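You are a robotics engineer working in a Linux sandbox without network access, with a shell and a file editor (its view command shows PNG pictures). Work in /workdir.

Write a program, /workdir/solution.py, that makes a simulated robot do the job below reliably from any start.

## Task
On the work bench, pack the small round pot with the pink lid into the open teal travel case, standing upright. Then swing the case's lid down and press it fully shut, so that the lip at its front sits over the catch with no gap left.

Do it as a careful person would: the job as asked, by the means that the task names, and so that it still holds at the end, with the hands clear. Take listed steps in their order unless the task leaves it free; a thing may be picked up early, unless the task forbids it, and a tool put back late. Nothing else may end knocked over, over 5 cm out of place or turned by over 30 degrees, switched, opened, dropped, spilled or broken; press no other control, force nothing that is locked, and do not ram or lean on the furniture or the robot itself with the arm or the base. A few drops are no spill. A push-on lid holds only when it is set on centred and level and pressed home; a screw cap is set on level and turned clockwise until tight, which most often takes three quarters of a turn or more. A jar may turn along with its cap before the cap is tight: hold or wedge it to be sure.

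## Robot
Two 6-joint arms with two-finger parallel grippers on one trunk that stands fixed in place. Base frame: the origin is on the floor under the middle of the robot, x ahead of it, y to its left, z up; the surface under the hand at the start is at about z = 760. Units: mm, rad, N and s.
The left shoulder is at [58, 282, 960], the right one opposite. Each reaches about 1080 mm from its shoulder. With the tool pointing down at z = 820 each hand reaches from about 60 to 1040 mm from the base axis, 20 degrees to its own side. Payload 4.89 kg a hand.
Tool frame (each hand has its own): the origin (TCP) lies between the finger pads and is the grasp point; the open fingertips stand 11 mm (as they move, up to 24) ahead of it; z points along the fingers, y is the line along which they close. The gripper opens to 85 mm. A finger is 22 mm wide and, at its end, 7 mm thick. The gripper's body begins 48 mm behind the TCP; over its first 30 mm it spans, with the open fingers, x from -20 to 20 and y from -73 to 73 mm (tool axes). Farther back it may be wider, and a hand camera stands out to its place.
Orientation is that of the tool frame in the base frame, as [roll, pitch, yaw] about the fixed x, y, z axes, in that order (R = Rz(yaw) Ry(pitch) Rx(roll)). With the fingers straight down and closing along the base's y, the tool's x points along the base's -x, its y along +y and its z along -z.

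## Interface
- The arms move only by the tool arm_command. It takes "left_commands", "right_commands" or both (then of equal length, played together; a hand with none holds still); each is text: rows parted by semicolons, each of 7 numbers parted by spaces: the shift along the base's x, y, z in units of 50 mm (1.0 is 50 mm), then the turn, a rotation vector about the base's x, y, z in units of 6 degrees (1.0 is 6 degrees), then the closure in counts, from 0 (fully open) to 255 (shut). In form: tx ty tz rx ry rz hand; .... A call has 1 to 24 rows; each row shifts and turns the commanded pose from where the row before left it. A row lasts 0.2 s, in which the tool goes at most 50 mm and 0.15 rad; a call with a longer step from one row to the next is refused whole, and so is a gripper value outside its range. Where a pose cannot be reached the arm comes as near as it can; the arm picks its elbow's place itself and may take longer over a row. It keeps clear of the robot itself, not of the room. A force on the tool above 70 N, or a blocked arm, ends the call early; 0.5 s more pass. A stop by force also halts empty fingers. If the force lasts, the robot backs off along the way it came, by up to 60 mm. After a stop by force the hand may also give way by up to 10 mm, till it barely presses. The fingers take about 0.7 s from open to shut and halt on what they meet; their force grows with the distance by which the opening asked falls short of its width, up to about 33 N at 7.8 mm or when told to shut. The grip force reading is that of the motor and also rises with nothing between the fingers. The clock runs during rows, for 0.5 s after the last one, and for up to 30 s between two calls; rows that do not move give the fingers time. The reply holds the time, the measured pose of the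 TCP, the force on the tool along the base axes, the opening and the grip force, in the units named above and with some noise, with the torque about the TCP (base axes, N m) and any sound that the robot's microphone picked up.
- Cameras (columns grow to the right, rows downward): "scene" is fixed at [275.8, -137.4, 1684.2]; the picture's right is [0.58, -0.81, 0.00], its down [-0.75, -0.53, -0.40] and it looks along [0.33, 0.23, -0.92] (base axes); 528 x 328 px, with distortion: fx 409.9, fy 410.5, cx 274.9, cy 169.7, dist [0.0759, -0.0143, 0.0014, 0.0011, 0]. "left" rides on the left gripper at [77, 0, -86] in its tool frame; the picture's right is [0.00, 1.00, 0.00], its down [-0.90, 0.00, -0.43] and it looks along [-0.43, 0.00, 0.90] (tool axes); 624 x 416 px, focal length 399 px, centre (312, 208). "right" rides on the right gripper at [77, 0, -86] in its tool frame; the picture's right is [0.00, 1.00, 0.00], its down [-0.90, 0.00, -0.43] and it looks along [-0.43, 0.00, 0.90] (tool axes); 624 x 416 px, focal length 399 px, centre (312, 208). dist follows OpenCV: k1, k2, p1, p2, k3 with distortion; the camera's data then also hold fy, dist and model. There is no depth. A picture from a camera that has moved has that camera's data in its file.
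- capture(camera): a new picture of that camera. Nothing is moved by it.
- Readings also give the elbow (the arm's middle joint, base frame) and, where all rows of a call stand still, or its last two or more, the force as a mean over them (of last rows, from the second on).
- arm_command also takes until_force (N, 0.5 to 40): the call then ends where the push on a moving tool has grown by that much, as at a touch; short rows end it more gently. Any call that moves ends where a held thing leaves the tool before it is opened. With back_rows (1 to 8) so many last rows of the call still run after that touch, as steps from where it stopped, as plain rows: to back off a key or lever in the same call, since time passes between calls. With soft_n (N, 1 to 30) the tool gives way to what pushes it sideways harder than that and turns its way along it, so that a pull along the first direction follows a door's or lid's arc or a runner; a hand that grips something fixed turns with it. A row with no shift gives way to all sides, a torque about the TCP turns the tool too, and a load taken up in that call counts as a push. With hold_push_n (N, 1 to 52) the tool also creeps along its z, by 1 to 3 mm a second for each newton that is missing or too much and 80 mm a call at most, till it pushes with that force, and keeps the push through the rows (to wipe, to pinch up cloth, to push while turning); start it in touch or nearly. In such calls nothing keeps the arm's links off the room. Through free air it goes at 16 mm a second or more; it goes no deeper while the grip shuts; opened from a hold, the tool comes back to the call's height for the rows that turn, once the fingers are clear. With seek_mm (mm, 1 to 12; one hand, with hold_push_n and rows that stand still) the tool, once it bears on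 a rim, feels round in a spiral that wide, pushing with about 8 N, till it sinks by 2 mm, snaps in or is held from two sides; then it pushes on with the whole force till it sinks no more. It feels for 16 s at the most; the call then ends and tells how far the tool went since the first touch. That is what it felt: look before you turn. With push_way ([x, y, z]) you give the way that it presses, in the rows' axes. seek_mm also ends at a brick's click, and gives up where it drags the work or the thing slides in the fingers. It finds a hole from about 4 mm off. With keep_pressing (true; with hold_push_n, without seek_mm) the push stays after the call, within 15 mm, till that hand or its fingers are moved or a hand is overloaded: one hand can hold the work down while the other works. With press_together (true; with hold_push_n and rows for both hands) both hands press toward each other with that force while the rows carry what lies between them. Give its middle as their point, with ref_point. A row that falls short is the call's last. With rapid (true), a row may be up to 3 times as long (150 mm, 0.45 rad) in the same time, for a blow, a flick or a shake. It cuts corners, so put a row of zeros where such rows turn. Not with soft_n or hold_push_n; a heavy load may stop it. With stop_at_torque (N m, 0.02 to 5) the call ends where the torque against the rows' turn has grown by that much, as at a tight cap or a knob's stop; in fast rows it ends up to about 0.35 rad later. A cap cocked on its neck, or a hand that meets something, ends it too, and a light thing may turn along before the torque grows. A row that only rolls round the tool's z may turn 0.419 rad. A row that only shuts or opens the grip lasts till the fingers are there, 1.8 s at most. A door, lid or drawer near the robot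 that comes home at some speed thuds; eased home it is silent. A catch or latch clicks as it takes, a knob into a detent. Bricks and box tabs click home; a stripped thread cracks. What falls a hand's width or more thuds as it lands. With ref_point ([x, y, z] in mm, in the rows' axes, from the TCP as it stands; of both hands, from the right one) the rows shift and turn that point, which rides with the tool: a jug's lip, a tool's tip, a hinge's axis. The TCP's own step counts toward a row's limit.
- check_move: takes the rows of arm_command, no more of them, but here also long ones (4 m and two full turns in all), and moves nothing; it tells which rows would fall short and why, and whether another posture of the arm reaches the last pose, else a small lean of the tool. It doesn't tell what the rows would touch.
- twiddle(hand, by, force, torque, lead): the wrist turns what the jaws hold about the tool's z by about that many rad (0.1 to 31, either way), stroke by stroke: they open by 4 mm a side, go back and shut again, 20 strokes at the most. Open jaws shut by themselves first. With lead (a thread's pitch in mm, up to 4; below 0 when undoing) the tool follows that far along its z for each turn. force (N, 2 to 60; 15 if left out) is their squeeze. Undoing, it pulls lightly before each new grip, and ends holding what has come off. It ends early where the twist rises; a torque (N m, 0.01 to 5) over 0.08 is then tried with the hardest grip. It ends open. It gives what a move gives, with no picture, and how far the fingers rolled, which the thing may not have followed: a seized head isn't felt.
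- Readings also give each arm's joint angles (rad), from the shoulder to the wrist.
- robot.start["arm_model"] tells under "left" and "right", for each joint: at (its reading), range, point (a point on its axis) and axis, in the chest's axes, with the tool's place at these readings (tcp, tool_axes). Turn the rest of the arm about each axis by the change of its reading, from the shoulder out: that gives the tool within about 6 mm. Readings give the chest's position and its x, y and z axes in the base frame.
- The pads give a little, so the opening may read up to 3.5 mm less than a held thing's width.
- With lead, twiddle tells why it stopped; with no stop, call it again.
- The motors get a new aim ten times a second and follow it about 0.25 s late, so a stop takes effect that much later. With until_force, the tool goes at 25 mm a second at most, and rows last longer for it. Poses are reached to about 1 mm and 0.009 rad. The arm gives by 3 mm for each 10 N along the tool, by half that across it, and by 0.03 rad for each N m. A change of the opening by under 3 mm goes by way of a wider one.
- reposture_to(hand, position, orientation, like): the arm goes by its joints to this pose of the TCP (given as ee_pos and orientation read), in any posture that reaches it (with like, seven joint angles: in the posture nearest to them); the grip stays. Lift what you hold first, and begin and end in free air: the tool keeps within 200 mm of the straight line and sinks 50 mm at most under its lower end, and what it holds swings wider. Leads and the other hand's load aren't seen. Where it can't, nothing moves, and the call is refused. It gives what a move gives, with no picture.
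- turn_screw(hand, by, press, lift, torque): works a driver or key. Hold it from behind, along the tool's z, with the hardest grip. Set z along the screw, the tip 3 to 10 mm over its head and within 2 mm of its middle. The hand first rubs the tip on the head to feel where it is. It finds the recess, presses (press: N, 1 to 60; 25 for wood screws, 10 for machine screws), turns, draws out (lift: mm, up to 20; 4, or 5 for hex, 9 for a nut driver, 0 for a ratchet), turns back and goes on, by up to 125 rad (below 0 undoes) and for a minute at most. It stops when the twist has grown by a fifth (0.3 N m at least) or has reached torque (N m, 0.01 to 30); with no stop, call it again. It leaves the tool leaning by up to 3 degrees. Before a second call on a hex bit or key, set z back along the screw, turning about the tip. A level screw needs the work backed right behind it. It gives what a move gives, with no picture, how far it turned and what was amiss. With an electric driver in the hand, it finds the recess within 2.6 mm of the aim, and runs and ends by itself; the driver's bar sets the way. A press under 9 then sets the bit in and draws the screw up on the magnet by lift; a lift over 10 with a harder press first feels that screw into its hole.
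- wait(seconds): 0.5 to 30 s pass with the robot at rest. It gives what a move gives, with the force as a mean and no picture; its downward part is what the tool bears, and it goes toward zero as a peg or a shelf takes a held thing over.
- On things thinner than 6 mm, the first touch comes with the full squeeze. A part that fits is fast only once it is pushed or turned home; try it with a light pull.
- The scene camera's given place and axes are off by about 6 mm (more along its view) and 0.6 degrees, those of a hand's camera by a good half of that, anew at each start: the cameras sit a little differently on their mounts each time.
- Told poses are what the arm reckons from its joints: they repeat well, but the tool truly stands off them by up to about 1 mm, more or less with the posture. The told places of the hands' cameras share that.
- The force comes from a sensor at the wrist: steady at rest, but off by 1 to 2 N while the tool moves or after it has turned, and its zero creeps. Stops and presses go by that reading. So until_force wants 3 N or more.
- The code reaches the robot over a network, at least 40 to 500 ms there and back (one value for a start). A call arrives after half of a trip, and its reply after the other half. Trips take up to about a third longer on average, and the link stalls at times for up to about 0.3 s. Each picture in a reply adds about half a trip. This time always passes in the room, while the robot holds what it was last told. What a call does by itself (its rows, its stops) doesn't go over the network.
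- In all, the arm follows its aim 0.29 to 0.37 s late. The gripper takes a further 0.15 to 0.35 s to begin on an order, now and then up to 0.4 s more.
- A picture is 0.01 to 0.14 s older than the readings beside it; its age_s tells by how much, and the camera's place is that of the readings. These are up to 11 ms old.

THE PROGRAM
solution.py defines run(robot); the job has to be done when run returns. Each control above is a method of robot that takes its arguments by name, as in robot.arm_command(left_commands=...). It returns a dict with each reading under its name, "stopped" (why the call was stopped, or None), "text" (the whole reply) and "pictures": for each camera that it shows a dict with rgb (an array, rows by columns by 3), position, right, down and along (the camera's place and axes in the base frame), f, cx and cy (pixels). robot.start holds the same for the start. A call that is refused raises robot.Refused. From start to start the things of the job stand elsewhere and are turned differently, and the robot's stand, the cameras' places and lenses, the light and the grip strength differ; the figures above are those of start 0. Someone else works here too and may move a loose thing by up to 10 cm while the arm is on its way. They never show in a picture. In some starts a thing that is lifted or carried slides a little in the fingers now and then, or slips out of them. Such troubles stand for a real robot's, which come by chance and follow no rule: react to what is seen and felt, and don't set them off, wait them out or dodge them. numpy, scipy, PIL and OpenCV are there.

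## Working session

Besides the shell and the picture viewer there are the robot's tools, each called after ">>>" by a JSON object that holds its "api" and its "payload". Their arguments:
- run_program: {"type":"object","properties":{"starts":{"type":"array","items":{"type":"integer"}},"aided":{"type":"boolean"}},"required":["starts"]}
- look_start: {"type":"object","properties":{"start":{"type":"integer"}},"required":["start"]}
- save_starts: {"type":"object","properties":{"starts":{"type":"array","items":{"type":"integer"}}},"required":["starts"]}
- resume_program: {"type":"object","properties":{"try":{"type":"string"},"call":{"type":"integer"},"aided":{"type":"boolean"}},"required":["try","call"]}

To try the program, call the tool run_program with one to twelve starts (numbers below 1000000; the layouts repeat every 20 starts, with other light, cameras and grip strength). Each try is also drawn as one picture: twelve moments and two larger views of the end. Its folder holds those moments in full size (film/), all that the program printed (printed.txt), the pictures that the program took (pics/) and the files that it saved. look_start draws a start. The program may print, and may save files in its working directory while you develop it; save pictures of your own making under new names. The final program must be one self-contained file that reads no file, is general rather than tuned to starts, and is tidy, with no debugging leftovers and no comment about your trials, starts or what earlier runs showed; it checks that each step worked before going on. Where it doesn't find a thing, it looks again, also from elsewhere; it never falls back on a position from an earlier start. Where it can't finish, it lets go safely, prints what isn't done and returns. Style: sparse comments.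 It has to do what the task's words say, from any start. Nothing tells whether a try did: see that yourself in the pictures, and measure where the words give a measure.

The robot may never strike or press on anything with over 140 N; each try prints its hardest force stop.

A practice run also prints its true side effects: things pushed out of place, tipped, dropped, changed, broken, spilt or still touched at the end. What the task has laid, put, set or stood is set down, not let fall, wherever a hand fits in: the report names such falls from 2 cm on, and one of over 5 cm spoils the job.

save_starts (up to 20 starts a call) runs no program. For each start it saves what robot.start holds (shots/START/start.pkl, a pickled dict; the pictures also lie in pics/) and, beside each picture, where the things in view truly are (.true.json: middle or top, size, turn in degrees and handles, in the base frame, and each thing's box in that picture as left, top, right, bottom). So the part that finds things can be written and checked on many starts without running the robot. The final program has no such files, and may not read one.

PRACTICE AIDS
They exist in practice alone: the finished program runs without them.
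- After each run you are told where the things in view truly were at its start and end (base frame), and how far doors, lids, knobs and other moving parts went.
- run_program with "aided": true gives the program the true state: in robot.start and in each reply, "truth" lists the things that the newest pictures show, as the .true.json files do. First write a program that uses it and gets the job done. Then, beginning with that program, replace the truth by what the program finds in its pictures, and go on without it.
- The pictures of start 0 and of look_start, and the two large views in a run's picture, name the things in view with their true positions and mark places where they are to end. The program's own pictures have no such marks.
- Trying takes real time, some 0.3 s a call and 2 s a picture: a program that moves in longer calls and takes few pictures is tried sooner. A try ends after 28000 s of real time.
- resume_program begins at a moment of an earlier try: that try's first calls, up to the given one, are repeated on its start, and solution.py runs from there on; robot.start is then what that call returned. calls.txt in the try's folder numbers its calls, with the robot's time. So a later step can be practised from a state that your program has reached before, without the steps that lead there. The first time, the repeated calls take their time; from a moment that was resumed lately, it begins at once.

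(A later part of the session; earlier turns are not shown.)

```bash
cd /workdir; ls; ls dev runs; cat dev/p_head.py; cat dev/p_see.py
```

```text
dev
pics
runs
shots
solution.py
start0
dev:
aided1.py
col.py
data.py
fing.py
hands_left.png
hands_right.png
lib0.py
load.py
m.png
mont.py
p_head.py
p_see.py
scenes0.png
scenes1.png
summ.py
t_dim.py
t_hand.py
t_ov.py
t_scene.py

runs:
002_start8
003_start8
004_start8
005_start20
005_start21
005_start22
005_start23
005_start24
005_start25
005_start26
005_start27
006_start20
"""Pack the pink-lidded pot into the teal travel case and shut the case."""
import cv2
import numpy as np
from scipy import ndimage
from scipy.optimize import least_squares, minimize
from scipy.spatial.transform import Rotation

BENCH = 760.0
UP = np.array([0.0, 0.0, 1.0])
DOWN = np.diag([-1.0, 1.0, -1.0])

# Case frame: origin on the bench under its middle, x along the hinge, y to the catch.
CASE_X, CASE_Y, CASE_H, CASE_WALL, CASE_FLOOR = 85.0, 62.5, 48.0, 3.0, 4.0
HINGE = np.array([0.0, -65.0, 49.0])
LID_LENGTH, LID_INNER, LID_OUTER, LID_OPEN = 128.0, -0.7, 2.8, np.radians(108)
POT_R, POT_H, POT_LID_H = 22.0, 36.0, 10.0

OPEN_WIDTH = 85.3
CAMERA_AT = np.array([77.0, 0.0, -86.0])
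CAMERA_AXES = np.array([[0, 1, 0], [-0.9027, 0, -0.4303], [-0.4303, 0, 0.9027]])


class Unfinished(Exception):
    pass


def turn(axis, angle):
    return Rotation.from_rotvec(np.asarray(axis, float) * angle).as_matrix()


def ramp(value, low, high):
    return np.clip((value - low) / (high - low), 0, 1)


def box(xs, ys, zs):
    return np.array([[x, y, z] for x in xs for y in ys for z in zs], float)


def fingertip(width):
    """How far the fingertips stand ahead of the TCP at this opening."""
    return np.sqrt(57.5 ** 2 - (width / 2 - 5.7) ** 2) - 33.0


def hand_parts(width):
    """The fingers as convex parts in the tool frame."""
    tip, half = fingertip(width), width / 2
    parts = []
    for side in (-1, 1):
        parts.append(box((-11, 11), (side * half, side * (half + 8)), (tip, tip - 38)))
        parts.append(np.vstack([box((-8, 8), (side * (half + 12),), (tip - 9,)),
                                box((-14, 14), (side * half, side * (half + 31)), (tip - 42, tip - 58))]))
        parts.append(np.vstack([box((-19, 19), (side * half, side * (half + 31)), (tip - 46,)),
                                box((-19, 19), (0, side * 67), (-75,))]))
    return parts


# ---------------------------------------------------------------- seeing

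class View:
    """A picture with its camera, and colour maps balanced against the bench's wood."""

    def __init__(self, picture, shift=(0, 0, 0), width=None):
        self.axes = np.array([picture["right"], picture["down"], picture["along"]], float)
        self.eye = np.asarray(picture["position"], float) + np.asarray(shift) @ self.axes
        self.focal = np.array([picture["f"], picture.get("fy", picture["f"])], float)
        self.centre = np.array([picture["cx"], picture["cy"]], float) - 0.5
        self.dist = np.asarray(picture.get("dist", np.zeros(5)), float)
        self.rgb = cv2.GaussianBlur(np.asarray(picture["rgb"], np.float32), (0, 0), 0.8) + 4
        red = np.log(self.rgb[..., 0] / self.rgb[..., 1])
        blue = np.log(self.rgb[..., 2] / self.rgb[..., 1])
        wood = (red > 0.1) & (blue < -0.35) & (self.rgb[..., 1] > 40)
        if wood.mean() > 0.03:
            red += np.clip(0.29 - np.median(red[wood]), -0.12, 0.12)
            blue += np.clip(-0.60 - np.median(blue[wood]), -0.12, 0.12)
        self.red, self.blue = red, blue
        lit = ramp(self.rgb.max(axis=2), 11, 18)
        self.wood = ramp(red, 0.02, 0.12) * ramp(-blue, 0.25, 0.38)
        self.teal = lit * ramp(-red, 0.02, 0.16) * ramp(-blue, -0.15, -0.08) * ramp(blue, -0.27, -0.17)
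        self.cloth = lit * ramp(-red, 0.05, 0.15) * ramp(blue, 0.08, 0.15)
        self.pink = lit * ramp(red, 0.04, 0.12) * ramp(red + blue, -0.06, 0.06)
        self.glare = ramp(self.rgb[..., 0], 225, 245) * ramp(blue, -0.25, -0.15)
        self.hidden = np.zeros(red.shape, np.uint8)
        if width is not None:
            tool = self.axes.T @ CAMERA_AXES
            tcp = np.asarray(picture["position"], float) - tool @ CAMERA_AT
            self.hidden = cv2.dilate(self.draw([tcp + p @ tool.T for p in hand_parts(width)]),
                                     np.ones((9, 9), np.uint8))

    def project(self, points):
        local = (np.asarray(points, float) - self.eye) @ self.axes.T
        flat = local[..., :2] / np.maximum(local[..., 2:], 1.0)
        x, y = np.moveaxis(np.clip(flat, -20, 20), -1, 0)
        k1, k2, p1, p2, k3 = self.dist
        r = np.minimum(x * x + y * y, 1.5)
        gain = 1 + r * (k1 + r * (k2 + r * k3))
        return self.centre + self.focal * np.stack([x * gain + 2 * p1 * x * y + p2 * (r + 2 * x * x),
                                                    y * gain + 2 * p2 * x * y + p1 * (r + 2 * y * y)], -1)

    def on_plane(self, pixel, height):
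        flat = (np.asarray(pixel, float) - self.centre) / self.focal
        ray = np.append(cv2.undistortPoints(flat.reshape(1, 1, 2), np.eye(3), self.dist).ravel(), 1) @ self.axes
        return self.eye + ray * (height - self.eye[2]) / min(ray[2], -1e-3)

    def mm_per_pixel(self, point):
        return abs((point - self.eye) @ self.axes[2]) / self.focal[0]

    def draw(self, parts):
        mask = np.zeros(self.red.shape, np.uint8)
        for part in parts:
            hull = cv2.convexHull(np.round(self.project(part) * 8).astype(np.int32))
            cv2.fillConvexPoly(mask, hull, 1, shift=3)
        return mask


def sample(image, pixels, outside=0.0):
    return ndimage.map_coordinates(image, [pixels[..., 1], pixels[..., 0]], output=np.float32,
                                   order=1, cval=outside)


def camera_shift(picture):
    """Where a hand camera truly sits, in its own axes, from the outline of the open fingers."""
    half = OPEN_WIDTH / 2
    edges = [((10.3, half + 1.5, 11.2), (10.3, half + 6.5, 11.2), (0, -1), 6),
             ((7, half, 11.2), (-7, half, 11.2), (-1, 0), 10),
             ((-11, half, 5), (-11, half, -12), (-1, 0), 10),
             ((11, half + 7.5, 9), (11, half + 7.5, 3), (1, 0), 4)]
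    focal, centre = picture["f"], np.array([picture["cx"], picture["cy"]]) - 0.5
    points, normals = [], []
    for side in (-1, 1):
        for a, b, outward, count in edges:
            line = (np.linspace(a, b, count) * [1, side, 1] - CAMERA_AT) @ CAMERA_AXES.T
            along = line[-1, :2] / line[-1, 2] - line[0, :2] / line[0, 2]
            normal = np.array([along[1], -along[0]]) / np.linalg.norm(along)
            points.append(line)
            normals += [normal * np.sign(normal @ (np.array(outward) * [side, 1]))] * count
    points, normals = np.vstack(points), np.array(normals)
    red = np.sqrt(np.asarray(picture["rgb"], np.float32)[..., 0] + 4)
    green = np.sqrt(np.asarray(picture["rgb"], np.float32)[..., 1] + 4)
    light = cv2.GaussianBlur(np.maximum(red, green), (0, 0), 1.0)

    def contrast(shifts, reach):
        local = points - np.asarray(shifts)[..., None, :]
        pixels = centre + focal * local[..., :2] / local[..., 2:]
        step = sample(light, pixels + reach * normals) - sample(light, pixels - reach * normals)
        return np.tanh(step / 3).mean(axis=-1)

    span = np.arange(-13, 13.1, 0.65)
    shifts = box(span, span, np.arange(-15, 15.1, 2.5))
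    best = shifts[np.argmax(contrast(shifts, 2.5))]
    best = minimize(lambda s: -contrast(s, 1.5), best, method="Nelder-Mead",
                    options={"initial_simplex": best + np.vstack([np.zeros(3), np.eye(3)]), "xatol": 0.02}).x
    return best, float(contrast(best, 1.5))


def outline(view, parts, spacing, lowest):
    """Points on the outline of the parts: weights over their corners, and outward normals."""
    corners = np.vstack(parts)
    starts = np.cumsum([0] + [len(part) for part in parts])
    weights, normals = [], []
    for part, start in zip(parts, starts):
        flat = np.clip(view.project(part), -1500, 1500).astype(np.float32)
        hull = cv2.convexHull(flat, returnPoints=False).ravel()
        left = spacing / 2
        for a, b in zip(hull, np.roll(hull, -1)):
            along = flat[b] - flat[a]
            length = np.linalg.norm(along)
            while left < length:
                row = np.zeros(len(corners))
                row[[start + a, start + b]] = 1 - left / length, left / length
                weights.append(row)
                normals.append(np.array([along[1], -along[0]]) / length)
                left += spacing
            left -= length
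    weights, normals = np.reshape(weights, (-1, len(corners))), np.reshape(normals, (-1, 2))
    points = weights @ corners
    pixels, drawn = view.project(points), view.draw(parts)
    keep = points[:, 2] >= lowest
    for out in (2.5, 2.5 + 5 / view.mm_per_pixel(corners.mean(axis=0))):
        keep &= sample(drawn, pixels + out * normals) < 0.5
    return weights[keep], normals[keep]


def fit_outline(view, colour, shape, guess, units, reach, hidden, lowest=-np.inf):
    """Fit shape(pose) to the edge of a colour map, allowing for the swelling that blur gives.
    Gives the pose, the share of the outline in view, and the share of that which lies on an edge."""
    start = state = np.append(guess, 0.0)
    stiffness = np.append(0.05 * np.asarray(units), 1.0)
    body = shape(guess)[0]
    scale = view.mm_per_pixel(body.mean(axis=0))
    spacing = max(1.5, np.linalg.norm(np.ptp(body, axis=0)) / scale / 50)
    fine = max(1.5, 1.2 / scale)
    for radius in np.geomspace(max(reach / scale, 3 * fine), 2.5 * fine, 5):
        parts = shape(state[:-1])
        weights, normals = outline(view, parts, spacing, lowest)
        pixels = view.project(weights @ np.vstack(parts))
        steps = np.linspace(-radius, radius, 41)
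        line = pixels[:, None] + steps[:, None] * normals[:, None]
        drop = sample(colour, line - fine * normals[:, None]) - sample(colour, line + fine * normals[:, None])
        drop[sample(hidden, line + fine * normals[:, None], 1) + sample(hidden, line, 1) > 0.1] = 0
        found = drop.max(axis=1) > 0.45
        if found.sum() < 12:
            return state[:-1], 0.0, 0.0
        peak = np.argmax(drop * (1 - 0.4 * np.abs(steps) / radius), axis=1)
        near = np.maximum(drop - 0.2, 0) * (np.abs(steps - steps[peak, None]) <= 2 * fine + radius / 20)
        edge = pixels + normals * (near @ steps / np.maximum(near.sum(axis=1), 1e-6))[:, None]

        def misfit(s):
            placed = view.project(weights @ np.vstack(shape(s[:-1])))
            return ((placed - edge) * normals).sum(axis=1) + fine * 1.3 * np.tanh(s[-1] / 2)

        state = least_squares(lambda s: np.append(misfit(s)[found], stiffness * (s - start)), state,
                              loss="cauchy", f_scale=radius / 4, x_scale="jac", max_nfev=12).x
    visible = sample(hidden, pixels + 2.5 * fine * normals, 1) + sample(hidden, pixels, 1) < 0.1
    on_edge = found & (np.abs(misfit(state)) < fine)
    DEBUG.update(weights=weights[found], normals=normals[found], edge=edge[found], grow=fine*1.3*np.tanh(state[-1]/2))
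    return state[:-1], float(visible.mean()), float(on_edge[visible].sum() / max(visible.sum(), 1))


class Case:
    def __init__(self, x, y, yaw, lid):
        self.pose = np.array([x, y, yaw, lid], float)
        self.yaw, self.lid = yaw, lid
        self.middle = np.array([x, y, BENCH])
        self.axes = np.array([[np.cos(yaw), -np.sin(yaw), 0], [np.sin(yaw), np.cos(yaw), 0], [0, 0, 1]])

    def at(self, points):
        return self.middle + np.asarray(points, float) @ self.axes.T

    def local(self, points):
        return (np.asarray(points, float) - self.middle) @ self.axes

    def parts(self):
        """Body, lid and tab."""
        arc = np.linspace(0, np.pi / 2, 4)
        corner = np.c_[CASE_X - 10 + 10 * np.cos(arc), CASE_Y - 10 + 10 * np.sin(arc)]
        body = np.array([[sx * x, sy * y, z] for x, y in corner
                         for sx in (-1, 1) for sy in (-1, 1) for z in (1, CASE_H)])
        cos, sin = np.cos(self.lid), np.sin(self.lid)
        swing = np.array([[1, 0, 0], [0, cos, sin], [0, -sin, cos]])
        lid = box((-CASE_X, CASE_X), (2.5, LID_LENGTH), (LID_INNER, LID_OUTER))
        tab = box((-20, 20), (LID_LENGTH, LID_LENGTH + 11), (0, LID_OUTER))
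        return [self.at(body), self.at(HINGE + lid @ swing), self.at(HINGE + tab @ swing)]


def blobs(mask, most):
    """The largest patches of a mask, as (pixel count, centre, mask)."""
    _, labels, stats, centres = cv2.connectedComponentsWithStats(mask.astype(np.uint8))
    order = 1 + np.argsort(-stats[1:, cv2.CC_STAT_AREA])[:most]
    return [(stats[i, cv2.CC_STAT_AREA], centres[i], labels == i) for i in order]


def find_case(view, lids=(LID_OPEN,), yaws=np.radians(np.arange(-180, 180, 12))):
    """The case that best explains a teal patch, or None."""
    clear = 1.0 - view.hidden
    evidence = cv2.resize(((view.teal - view.wood - view.cloth) * clear).astype(np.float32), None,
                          fx=0.5, fy=0.5, interpolation=cv2.INTER_AREA)
    margin = 100
    evidence = np.pad(evidence, margin)
    robot = cv2.erode((view.teal + view.wood + view.cloth < 0.3).astype(np.uint8), np.ones((5, 5), np.uint8))
    hidden = view.hidden | cv2.dilate(robot, np.ones((7, 7), np.uint8))
    patches = cv2.morphologyEx((view.teal * clear > 0.5).astype(np.uint8), cv2.MORPH_CLOSE, np.ones((7, 7), np.uint8))
    best, best_score = None, 0.0
    for count, centre, _ in blobs(patches, 3):
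        spot = view.on_plane(centre, BENCH + CASE_H)
        if count * view.mm_per_pixel(spot) ** 2 < 6000:
            continue
        guesses = []
        for lid in lids:
            for yaw in yaws:
                case = Case(*spot[:2], yaw, lid)
                for _ in range(2):
                    mask = view.draw(case.parts())[::2, ::2]
                    x, y, w, h = cv2.boundingRect(mask)
                    if min(w, h) < 4:
                        break
                    reach = int(min(margin, 45 / view.mm_per_pixel(spot)))
                    x0, y0 = x + margin - reach, y + margin - reach
                    match = cv2.matchTemplate(evidence[y0:y0 + h + 2 * reach, x0:x0 + w + 2 * reach],
                                              mask[y:y + h, x:x + w].astype(np.float32), cv2.TM_CCORR)
                    _, score, _, place = cv2.minMaxLoc(match)
                    rim = case.at(UP * CASE_H)
                    moved = view.on_plane(view.project(rim) + 2 * (np.array(place) - reach), rim[2])
                    case = Case(*moved[:2], yaw, lid)
                else:
                    guesses.append((score, case))
        for _, guess in sorted(guesses, key=lambda g: -g[0])[:2]:
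            pose, seen, fitting = fit_outline(view, view.teal, lambda p: Case(*p).parts(), guess.pose,
                                              [1, 1, 100, 100], 18, hidden, BENCH + CASE_H - 8)
            case = Case(*pose)
            inside = (view.draw(case.parts()) > 0) & (hidden == 0)
            if seen > 0.5 and fitting > 0.6 and view.teal[inside].mean() > 0.6 and seen * fitting > best_score:
                best, best_score = case, seen * fitting
                case.quality = (seen, fitting)
    return best


def disc(middle, axis, radius, length):
    """A cylinder as a convex part."""
    across = np.cross(axis, [1, 0, 0] if abs(axis[0]) < 0.7 else [0, 1, 0])
    across /= np.linalg.norm(across)
    angles = np.linspace(0, 2 * np.pi, 32, endpoint=False)[:, None]
    ring = radius * (np.cos(angles) * across + np.sin(angles) * np.cross(axis, across))
    return np.vstack([middle + ring - axis * length / 2, middle + ring + axis * length / 2])


class Pot:
    """The pot's middle, and its axis from the foot to the lid."""

    def __init__(self, middle, axis=UP):
        self.middle, self.axis = np.array(middle, float), np.array(axis, float)

    def lid(self):
        return [disc(self.middle + self.axis * (POT_H - POT_LID_H) / 2, self.axis, POT_R, POT_LID_H)]


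def find_pots(view, case=None):
    """Pots that explain a pink patch, the likeliest first."""
    colour = np.maximum(view.pink, view.glare) * (1.0 - view.hidden)
    patches = cv2.morphologyEx((colour > 0.5).astype(np.uint8), cv2.MORPH_OPEN, np.ones((3, 3), np.uint8))
    pots = []
    for count, centre, patch in blobs(patches, 12):
        spot = view.on_plane(centre, BENCH + POT_H - POT_LID_H / 2)
        if not 500 < count * view.mm_per_pixel(spot) ** 2 < 4000:
            continue
        height = BENCH + POT_H / 2
        if case is not None and np.all(np.abs(case.local(spot)[:2]) < [CASE_X, CASE_Y]):
            height += CASE_FLOOR
        pose, seen, fitting = fit_outline(view, colour, lambda p: Pot([*p, height]).lid(), spot[:2], [1, 1], 8, view.hidden)
        pot = Pot([*pose, height])
        inside = (view.draw(pot.lid()) > 0) & (view.hidden == 0)
        if seen > 0.5 and fitting > 0.6 and colour[inside].mean() > 0.7:
            pot.pinkness = float(np.mean(view.red[inside] + view.blue[inside] / 2))
            pot.quality = (seen, fitting)
            pots.append(pot)
    return sorted(pots, key=lambda pot: -pot.pinkness)
```

```bash
cd /workdir; cat dev/lib0.py dev/aided1.py dev/load.py dev/data.py dev/t_scene.py dev/t_hand.py dev/mont.py
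```

```text
import numpy as np, cv2, pickle, json
from scipy.spatial.transform import Rotation as Rot
DOWN=np.diag([-1.,1,-1])
def rz(a): return Rot.from_euler('z',a,degrees=True).as_matrix()
def rx(a): return Rot.from_euler('x',a,degrees=True).as_matrix()
def ry(a): return Rot.from_euler('y',a,degrees=True).as_matrix()
class R_:
    def __init__(s,robot):
        s.r=robot; s.last=robot.start; s.grip={'left':0,'right':0}; s.n=0
    def pos(s,h): return np.array(s.last[h+'_ee_pos'],float)
    def rot(s,h): return Rot.from_euler('xyz',s.last[h+'_orientation']).as_matrix()
    def rows(s,h,path,step=40,turn=0.12,grip=None):
        if grip is not None: s.grip[h]=grip
        p,R=s.pos(h),s.rot(h); out=[]
        for q,Q in path:
            Q=R if Q is None else Q
            d=np.array(q,float)-p; w=Rot.from_matrix(Q@R.T).as_rotvec()
            n=max(1,int(np.ceil(max(np.linalg.norm(d)/step,np.linalg.norm(w)/turn))))
            out+=[' '.join('%.5f'%v for v in [*(d/n/50),*(np.degrees(w)/n/6)])+' %d'%s.grip[h]]*n
            p,R=np.array(q,float),Q
        return out
    def go(s,h,path,step=40,turn=0.12,grip=None,still=0,**kw):
        rows=s.rows(h,path,step,turn,grip)+['0 0 0 0 0 0 %d'%s.grip[h]]*still
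        for i in range(0,len(rows),24):
            s.last=s.r.arm_command(**{h+'_commands':';'.join(rows[i:i+24])},**kw)
            if s.last['stopped']: break
        l=s.last
        print(f"[{l['clock']}] {h} -> {np.round(path[-1][0],1)} at {l[h+'_ee_pos']} F {l[h+'_force']} w {l[h+'_grip_width']} gf {l[h+'_grip_force']} stop {l['stopped']} pics {list(l.get('pictures',{}))}", [t for t in l['text'].split('\n') if not t.startswith(('left_','right_','chest','clock','left j','right j','stopped'))], {k:l[k] for k in l if not k.startswith(('left','right','chest','clock','stopped','text','truth','pictures','taken'))})
        return l
    def cap(s,c,name=None):
        r=s.r.capture(camera=c); s.last={**s.last,**r}
        p=r['pictures'][c]; s.n+=1
        pickle.dump(dict(pic=p,truth=r.get('truth'),rest={k:v for k,v in r.items() if k not in('pictures','truth')}),open(f"v{s.n:02d}_{c}_{name}.pkl",'wb'))
        return p
def thing(r,n):
    t=r['truth']
    if isinstance(t,dict): t=t['things']
    for x in t:
        if x['name']==n: return x
def look_pose(target,dist,R):
    al=R@np.array([-0.43,0,0.903]); cam=np.array(target)-dist*al
    return cam-R@np.array([77,0,-86.])

def st(b):
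    t=b.last
    print('    ',[(x['name'][-8:],x.get('centre',x.get('top')),x.get('now'),x.get('yaw')) for x in t['truth'] if 'case' in x['name'] or 'pink-l' in x['name']])
import numpy as np, cv2, pickle, json
from scipy.spatial.transform import Rotation as Rot
DOWN=np.diag([-1.,1,-1])
def rz(a): return Rot.from_euler('z',a,degrees=True).as_matrix()
def rx(a): return Rot.from_euler('x',a,degrees=True).as_matrix()
def ry(a): return Rot.from_euler('y',a,degrees=True).as_matrix()
class R_:
    def __init__(s,robot):
        s.r=robot; s.last=robot.start; s.grip={'left':0,'right':0}; s.n=0
    def pos(s,h): return np.array(s.last[h+'_ee_pos'],float)
    def rot(s,h): return Rot.from_euler('xyz',s.last[h+'_orientation']).as_matrix()
    def rows(s,h,path,step=40,turn=0.12,grip=None):
        if grip is not None: s.grip[h]=grip
        p,R=s.pos(h),s.rot(h); out=[]
        for q,Q in path:
            Q=R if Q is None else Q
            d=np.array(q,float)-p; w=Rot.from_matrix(Q@R.T).as_rotvec()
            n=max(1,int(np.ceil(max(np.linalg.norm(d)/step,np.linalg.norm(w)/turn))))
            out+=[' '.join('%.5f'%v for v in [*(d/n/50),*(np.degrees(w)/n/6)])+' %d'%s.grip[h]]*n
            p,R=np.array(q,float),Q
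        return out
    def go(s,h,path,step=40,turn=0.12,grip=None,still=0,**kw):
        rows=s.rows(h,path,step,turn,grip)+['0 0 0 0 0 0 %d'%s.grip[h]]*still
        for i in range(0,len(rows),24):
            s.last=s.r.arm_command(**{h+'_commands':';'.join(rows[i:i+24])},**kw)
            if s.last['stopped']: break
        l=s.last
        print(f"[{l['clock']}] {h} -> {np.round(path[-1][0],1)} at {l[h+'_ee_pos']} F {l[h+'_force']} w {l[h+'_grip_width']} gf {l[h+'_grip_force']} stop {l['stopped']} pics {list(l.get('pictures',{}))}", [t for t in l['text'].split('\n') if not t.startswith(('left_','right_','chest','clock','left j','right j','stopped'))], {k:l[k] for k in l if not k.startswith(('left','right','chest','clock','stopped','text','truth','pictures','taken'))})
        return l
    def cap(s,c,name=None):
        r=s.r.capture(camera=c); s.last={**s.last,**r}
        p=r['pictures'][c]; s.n+=1
        pickle.dump(dict(pic=p,truth=r.get('truth'),rest={k:v for k,v in r.items() if k not in('pictures','truth')}),open(f"v{s.n:02d}_{c}_{name}.pkl",'wb'))
        return p
def thing(r,n):
    t=r['truth']
    if isinstance(t,dict): t=t['things']
    for x in t:
        if x['name']==n: return x
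def look_pose(target,dist,R):
    al=R@np.array([-0.43,0,0.903]); cam=np.array(target)-dist*al
    return cam-R@np.array([77,0,-86.])

def st(b):
    t=b.last
    print('    ',[(x['name'][-8:],x.get('centre',x.get('top')),x.get('now'),x.get('yaw')) for x in t['truth'] if 'case' in x['name'] or 'pink-l' in x['name']])
def tip(w): return 11+np.sqrt(57.5**2-(w/2-5.7)**2)-44
def cnt(w): return int(np.clip(round((85.3-w)/85.3*255),0,255))
class W:
    def __init__(s,b): s.b=b; s.pot=None; s.case=None
    def upd(s):
        t=s.b.last
        p=thing(t,'pink-lidded travel pot'); q=thing(t,'pink pot lid'); c=thing(t,'case'); l=thing(t,'travel case lid')
        if p: s.pot=np.array(p['centre']); s.tilt=p['tilt']
        elif q: s.pot=np.array(q['centre'])-[0,0,14]; s.tilt=q['tilt']
        if c: s.case=np.array(c['top']); s.yaw=(c['yaw']+360)%360-180
        print('     pot',s.pot,getattr(s,'tilt',None),'case',s.case,s.yaw,'lid',l and l['now'])
def run(robot):
    b=R_(robot); w=W(b); w.upd()
    if w.pot is None: w.pot=w.case+[-60,170,13]
    pr=b.pos('right')
    b.go('right',[([450,-430,1120],DOWN)])
    mid=(w.pot+w.case)/2; mid[2]=780
    sp=look_pose(mid+[40,0,0],430,DOWN)
    b.go('left',[(sp,DOWN)]); b.cap('scene','survey'); b.cap('left','survey'); w.upd()
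    R=DOWN
    b.go('left',[([*w.pot[:2],1070],R),([*w.pot[:2],950],R)],grip=0); b.cap('left','high'); w.upd()
    b.go('left',[([*w.pot[:2],850],R)],grip=0); b.cap('left','near'); w.upd()
    b.go('left',[([*w.pot[:2],850],R)],grip=40,still=1)
    b.go('left',[([*w.pot[:2],788],R)],step=20); b.cap('left','around'); w.upd()
    b.go('left',[(b.pos('left'),R)],grip=255); b.cap('left','held'); w.upd()
    p=b.pos('left')
    b.go('left',[(p+[0,0,65],R)],step=15); b.cap('left','lift'); w.upd()
    R=rz(w.yaw-90)@DOWN
    if b.last['left_grip_width']>30:
        b.go('left',[([*w.case[:2],853],R)],step=20); b.cap('left','overcase'); w.upd()
    if b.last['left_grip_width']>30:
        b.go('left',[([*w.case[:2],806],R)],step=15); w.upd()
        b.go('left',[([*w.case[:2],786],R)],step=2,until_force=3); w.upd()
    else:
        print('LOST'); robot.wait(seconds=2); b.cap('scene','lost'); w.upd()
    b.go('left',[(b.pos('left'),R)],grip=80,still=2)
    f=rz(w.yaw)@[0,1,0]
    b.go('left',[(b.pos('left')+[0,0,60],R),([*(w.case+20*f)[:2],960],R)]); b.cap('left','placed'); w.upd()
    b.go('left',[(b.pos('left')*[1,1,0]+[0,0,1100],R),([400,330,1120],DOWN)])
    Z=rz(w.yaw); R=Z@DOWN
    b.go('right',[(look_pose(w.case+Z@[0,-30,60],380,R)*[1,1,0]+[0,0,1090],R)],grip=0); b.cap('right','case'); b.cap('scene','case'); w.upd()
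    Z=rz(w.yaw); R=Z@DOWN; piv=w.case+Z@[-45,-65,45]; L=128.5
    def strad(a,d=12,gap=12):
        a=np.radians(a); zt=L*np.sin(a)-d
        ys=[L*np.cos(a)+0.7*np.sin(a),L*np.cos(a)-2.8*np.sin(a),zt/np.tan(a)-2.8/np.sin(a),zt/np.tan(a)+0.7/np.sin(a)]
        lo,hi=min(ys)-gap/2,max(ys)+gap/2; wd=min(hi-lo,85)
        return piv+Z@[0,hi-wd/2,zt+tip(wd)],wd
    p,wd=strad(108,gap=30)
    b.go('right',[(p+[0,0,50],R)],grip=cnt(wd)); b.cap('right','overlid'); w.upd()
    b.go('right',[(p,R)],step=15); w.upd()
    for seg in [range(104,70,-4),range(68,50,-3),range(50,36,-3),range(35,22,-3),range(20,10,-2),range(10,5,-2)]:
        rows=[]; q=b.pos('right')
        for a in seg:
            p,wd=strad(a,d=np.interp(a,[10,60],[7,14]))
            rows.append(' '.join('%.4f'%v for v in (p-q)/50)+' 0 0 0 %d'%cnt(wd)); q=p; b.grip['right']=cnt(wd)
        b.last=robot.arm_command(right_commands=';'.join(rows)); print('   arc',a,b.last['right_ee_pos'],b.last['right_grip_width'],round(wd,1),b.last['right_force'],b.last['stopped'],[t for t in b.last['text'].split('\n') if not t.startswith(('left_','right_','chest','clock','left j','right j'))]); w.upd()
    b.go('right',[(b.pos('right')+Z@[0,8,10],R),(w.case+[0,0,220],R)]); b.cap('right','down'); w.upd()
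    Z=rz(w.yaw); R=Z@DOWN
    b.go('right',[(w.case+Z@[0,48,95],R)],grip=255)
    b.go('right',[(w.case+Z@[0,48,66],R)],step=2,until_force=15); w.upd()
    b.go('right',[(w.case+Z@[0,48,95],R),(w.case+[0,0,300],R)]); b.cap('right','end'); b.cap('scene','end'); w.upd()
DEBUG={}
exec(open('/workdir/dev/p_head.py').read()+open('/workdir/dev/p_see.py').read())
from data import *
np.set_printoptions(precision=1,suppress=True,linewidth=200)
from PIL import Image
def startpic(run,h):
    p=json.load(open(f'/workdir/runs/{run}/pics/000_{h}.json')); p['rgb']=np.array(Image.open(f'/workdir/runs/{run}/pics/000_{h}.png'))[...,:3]; return p
import json,pickle,glob,os,numpy as np,cv2
def _t(things):
    T={t['name']:t for t in things}; o={'all':T}
    if 'case' in T: o['case']=np.array([*T['case']['top'][:2],(T['case']['yaw']+360)%360-180])
    if 'travel case lid' in T: o['lid']=T['travel case lid']['now']
    if 'pink-lidded travel pot' in T: p=T['pink-lidded travel pot']; o['pot']=np.array(p['centre'])+[0,0,19]; o['tilt']=p['tilt']
    elif 'pink pot lid' in T: p=T['pink pot lid']; o['pot']=np.array(p['centre'])+[0,0,5]; o['tilt']=p['tilt']
    return o
LAY={}
def layout(s):
    s%=20
    if s not in LAY:
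        th=[]
        for d in glob.glob('/workdir/shots/*'):
            if int(os.path.basename(d))%20==s:
                for f in glob.glob(d+'/pics/*.true.json'): th+=json.load(open(f))['things']
        LAY[s]=_t(th)
    return LAY[s]
def starts():
    for s in sorted(int(os.path.basename(d)) for d in glob.glob('/workdir/shots/*')):
        yield s,pickle.load(open(f'/workdir/shots/{s}/start.pkl','rb')),layout(s)
def views(pat):
    for f in sorted(glob.glob('/workdir/runs/'+pat)):
        d=pickle.load(open(f,'rb')); yield f[14:-4],d['pic'],_t(d['truth'] or []),d['rest']
def project(p,X):
    d=np.atleast_2d(X)-p['position']; z=d@p['along']; x=d@p['right']/z; y=d@p['down']/z
    if 'dist' in p:
        k1,k2,p1,p2,k3=p['dist']; r=x*x+y*y; g=1+k1*r+k2*r*r+k3*r**3
        x,y=x*g+2*p1*x*y+p2*(r+2*x*x),y*g+p1*(r+2*y*y)+2*p2*x*y
    return np.c_[p['cx']+p['f']*x,p['cy']+p.get('fy',p['f'])*y]
from load import *
import time
S=[];E=[]
for s,d,T in starts():
    t=time.time(); v=View(d['pictures']['scene']); c=find_case(v); t1=time.time()-t; ps=find_pots(v,c)
    sh=[camera_shift(d['pictures'][h]) for h in('left','right')]; S+=[[*a,b] for a,b in sh]
    e=None if c is None else np.array([*(c.pose[:2]-T['case'][:2]),np.degrees(c.yaw)-T['case'][2],np.degrees(c.lid)-108])
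    pe=[((p.middle-T['pot'])[:2],round(p.pinkness,2),round(p.quality[1],2)) for p in ps]
    if e is not None and pe: E.append([*e,*pe[0][0],*c.quality,pe[0][1],pe[0][2]])
    if e is None or abs(e[:2]).max()>25 or abs(e[2])>3 or len(pe)!=1 or abs(pe[0][0]).max()>25 or pe[0][1]<0.06: print(s,e,c and np.round(c.quality,2).tolist(),pe,round(t1,1))
np.set_printoptions(precision=2)
S=np.array(S);E=np.array(E); print('shift',S.mean(0),S.std(0),S.min(0),S.max(0)); print(E.mean(0),E.std(0),E.min(0),E.max(0),sep='\n')
from load import *
import sys,collections
from PIL import Image
R=collections.defaultdict(list)
def startpic(run,h):
    p=json.load(open(f'/workdir/runs/{run}/pics/000_{h}.json')); p['rgb']=np.array(Image.open(f'/workdir/runs/{run}/pics/000_{h}.png'))[...,:3]; return p
for run in sorted(os.path.basename(r) for r in glob.glob('/workdir/runs/005*')):
    sh={h:camera_shift(startpic(run,h))[0] for h in('left','right')}
    for n,p,T,r in views(run+'/v*.pkl'):
        _,h,k=n.split('/')[1].split('_')
        if h=='scene' or k in('around','held','lift'): continue
        w={'overcase':44,'placed':58,'overlid':37,'end':0}.get(k,85)
        for cal in (0,1):
            v=View(p,sh[h]*cal,w); c=None
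            if k not in('near',):
                c=find_case(v,lids=(np.radians(T['lid']),),yaws=np.radians(np.arange(-180,180,12) if T['lid']>20 else [-12,0,12]))
                if c is None:
                    if cal: print(n,'no case')
                else: R['case',h,k,cal].append([*(c.pose[:2]-T['case'][:2]),np.degrees(c.yaw)-T['case'][2],np.degrees(c.lid)-T['lid'],100*c.quality[0],100*c.quality[1]])
            if k in('survey','high','near','placed','case'):
                ps=find_pots(v,c)
                if not ps:
                    if cal: print(n,'no pot')
                else: R['pot',h,k,cal].append([*(ps[0].middle-T['pot'])[:2],len(ps),100*ps[0].pinkness,100*ps[0].quality[1]])
for k in sorted(R):
    a=np.array(R[k]); print(k,len(a),'mean',a.mean(0),'sd',a.std(0), 'minq',a[:,-1].min().round())
import sys,glob,pickle,cv2,numpy as np
fs=sorted(glob.glob(sys.argv[1]+'/v*.pkl'))
if len(sys.argv)>3: fs=[fs[int(i)] for i in sys.argv[3].split(',')]
ims=[]
for f in fs:
    im=pickle.load(open(f,'rb'))['pic']['rgb'][...,::-1]
    im=cv2.resize(im,(624,416)).copy(); cv2.putText(im,f.split('/')[-1][:-4],(5,15),0,0.5,(0,255,255),1); ims.append(im)
n=3 if len(ims)>4 else 2
while len(ims)%n: ims.append(np.zeros_like(ims[0]))
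cv2.imwrite(sys.argv[2],np.vstack([np.hstack(ims[i:i+n]) for i in range(0,len(ims),n)]))
```

```bash
cd /workdir/dev; nproc; (time python3 t_scene.py) 2>&1 | tail -20; python3 t_hand.py 2>&1 | tail -50
```

```text
2
5 [2.6 9.2 0.4 1.2] [1.0, 0.98] [(array([ 2.6, 11.1]), 0.14, 1.0), (array([ 64.2, 415.5]), -0.03, 0.74)] 0.4
shift [-0.06 -0.88  0.4   0.69] [2.11 2.02 3.76 0.05] [-5.08 -7.23 -7.89  0.54] [4.8  3.47 9.59 0.79]
[-1.12 -0.17  0.28  0.89 -0.81 -0.23  0.99  0.96  0.15  1.  ]
[6.76 7.39 0.48 0.84 6.81 7.93 0.05 0.02 0.03 0.  ]
[-15.9  -19.17  -0.56  -1.06 -13.9  -20.71   0.67   0.91   0.08   1.  ]
[14.54 19.62  1.6   2.63 18.54 23.24  1.    1.    0.19  1.  ]

real	0m45.551s
user	0m42.693s
sys	0m2.984s
005_start20/v03_left_high no case
005_start20/v09_left_placed no case
005_start21/v03_left_high no case
005_start21/v08_left_overcase no case
005_start21/v09_left_placed no case
005_start22/v03_left_high no case
005_start22/v09_left_placed no case
005_start23/v03_left_high no case
005_start23/v08_left_overcase no case
005_start23/v09_left_placed no case
005_start24/v03_left_high no case
005_start24/v08_left_overcase no case
005_start24/v09_left_placed no case
005_start25/v02_left_survey no case
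005_start25/v03_left_high no case
005_start25/v09_left_placed no case
005_start26/v03_left_high no case
005_start26/v08_left_overcase no case
005_start26/v09_left_placed no case
005_start27/v03_left_high no case
005_start27/v08_left_overcase no case
005_start27/v09_left_placed no case
('case', 'left', 'overcase', 0) 1 mean [   0.5  -19.5 -179.6  213.1   52.7   68.8] sd [0. 0. 0. 0. 0. 0.] minq 69.0
('case', 'left', 'overcase', 1) 3 mean [   0.5  -10.5 -179.6  260.2   53.9   77.5] sd [  0.5   5.9   0.1 309.    1.1   3.5] minq 73.0
('case', 'left', 'survey', 0) 7 mean [-0.7  1.7 -0.1 -0.5 66.9 97.5] sd [2.3 2.2 0.4 0.5 5.2 1.3] minq 96.0
('case', 'left', 'survey', 1) 7 mean [-1.3  0.7 -0.1 -0.3 67.  98.6] sd [0.7 1.3 0.4 0.3 6.  1.1] minq 97.0
('case', 'right', 'case', 0) 8 mean [ -0.4  -0.7   0.1   0.2 100.   94.6] sd [2.5 1.7 0.2 0.2 0.  1.1] minq 93.0
('case', 'right', 'case', 1) 8 mean [ -0.7  -0.2   0.1   0.2 100.   95.6] sd [0.8 1.  0.2 0.3 0.  0.5] minq 95.0
('case', 'right', 'down', 0) 8 mean [-0.1 -1.5  0.  -0.6 70.5 81.1] sd [2.5 1.  0.4 1.4 6.4 2.1] minq 77.0
('case', 'right', 'down', 1) 8 mean [-0.1 -1.  -0.1 -1.4 76.5 80.9] sd [0.7 0.6 0.4 1.6 9.7 2.2] minq 78.0
('case', 'right', 'end', 0) 8 mean [ 0.6 -1.5  0.  -2.3 80.8 84. ] sd [2.4 1.7 0.3 0.1 6.8 1.9] minq 81.0
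('case', 'right', 'end', 1) 8 mean [ 0.2 -1.1 -0.  -2.3 81.1 83.6] sd [0.8 1.  0.3 0.1 7.2 2.7] minq 78.0
('case', 'right', 'overlid', 0) 8 mean [-0.1 -0.9  0.3  0.3 83.9 91.8] sd [2.4 2.7 0.2 0.6 1.6 4.3] minq 82.0
('case', 'right', 'overlid', 1) 8 mean [-0.6 -0.4  0.3  0.4 83.4 95.5] sd [0.6 1.  0.2 0.2 1.5 1. ] minq 93.0
('pot', 'left', 'high', 0) 8 mean [-0.2  0.   1.  19.  98.3] sd [1.9 2.7 0.  0.5 1.9] minq 95.0
('pot', 'left', 'high', 1) 8 mean [-1.  -0.2  1.  19.1 98.3] sd [0.8 0.9 0.  0.7 1.9] minq 95.0
('pot', 'left', 'near', 0) 8 mean [-0.8 -0.1  1.  18.6 99.3] sd [1.9 2.5 0.  0.4 1. ] minq 97.0
('pot', 'left', 'near', 1) 8 mean [-1.4 -0.4  1.  18.8 99.2] sd [0.6 0.6 0.  0.6 1.2] minq 96.0
('pot', 'left', 'placed', 0) 8 mean [ 0.2 -1.4  1.  18.3 99.9] sd [2.8 2.  0.  0.8 0.3] minq 99.0
('pot', 'left', 'placed', 1) 8 mean [-0.  -0.6  1.  18.6 99.9] sd [1.1 0.3 0.  0.6 0.3] minq 99.0
('pot', 'left', 'survey', 0) 8 mean [-0.2 -0.2  1.  18.7 99.7] sd [2.3 3.6 0.  0.5 0.7] minq 98.0
('pot', 'left', 'survey', 1) 8 mean [-1.1 -0.3  1.  18.7 99.6] sd [1.3 1.7 0.  0.4 1. ] minq 97.0
('pot', 'right', 'case', 0) 8 mean [-0.3 -0.7  1.  14.7 98.3] sd [2.6 1.9 0.  1.8 2.2] minq 93.0
('pot', 'right', 'case', 1) 8 mean [-0.6 -0.3  1.  14.7 98.8] sd [1.  1.1 0.  2.  2. ] minq 94.0
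```

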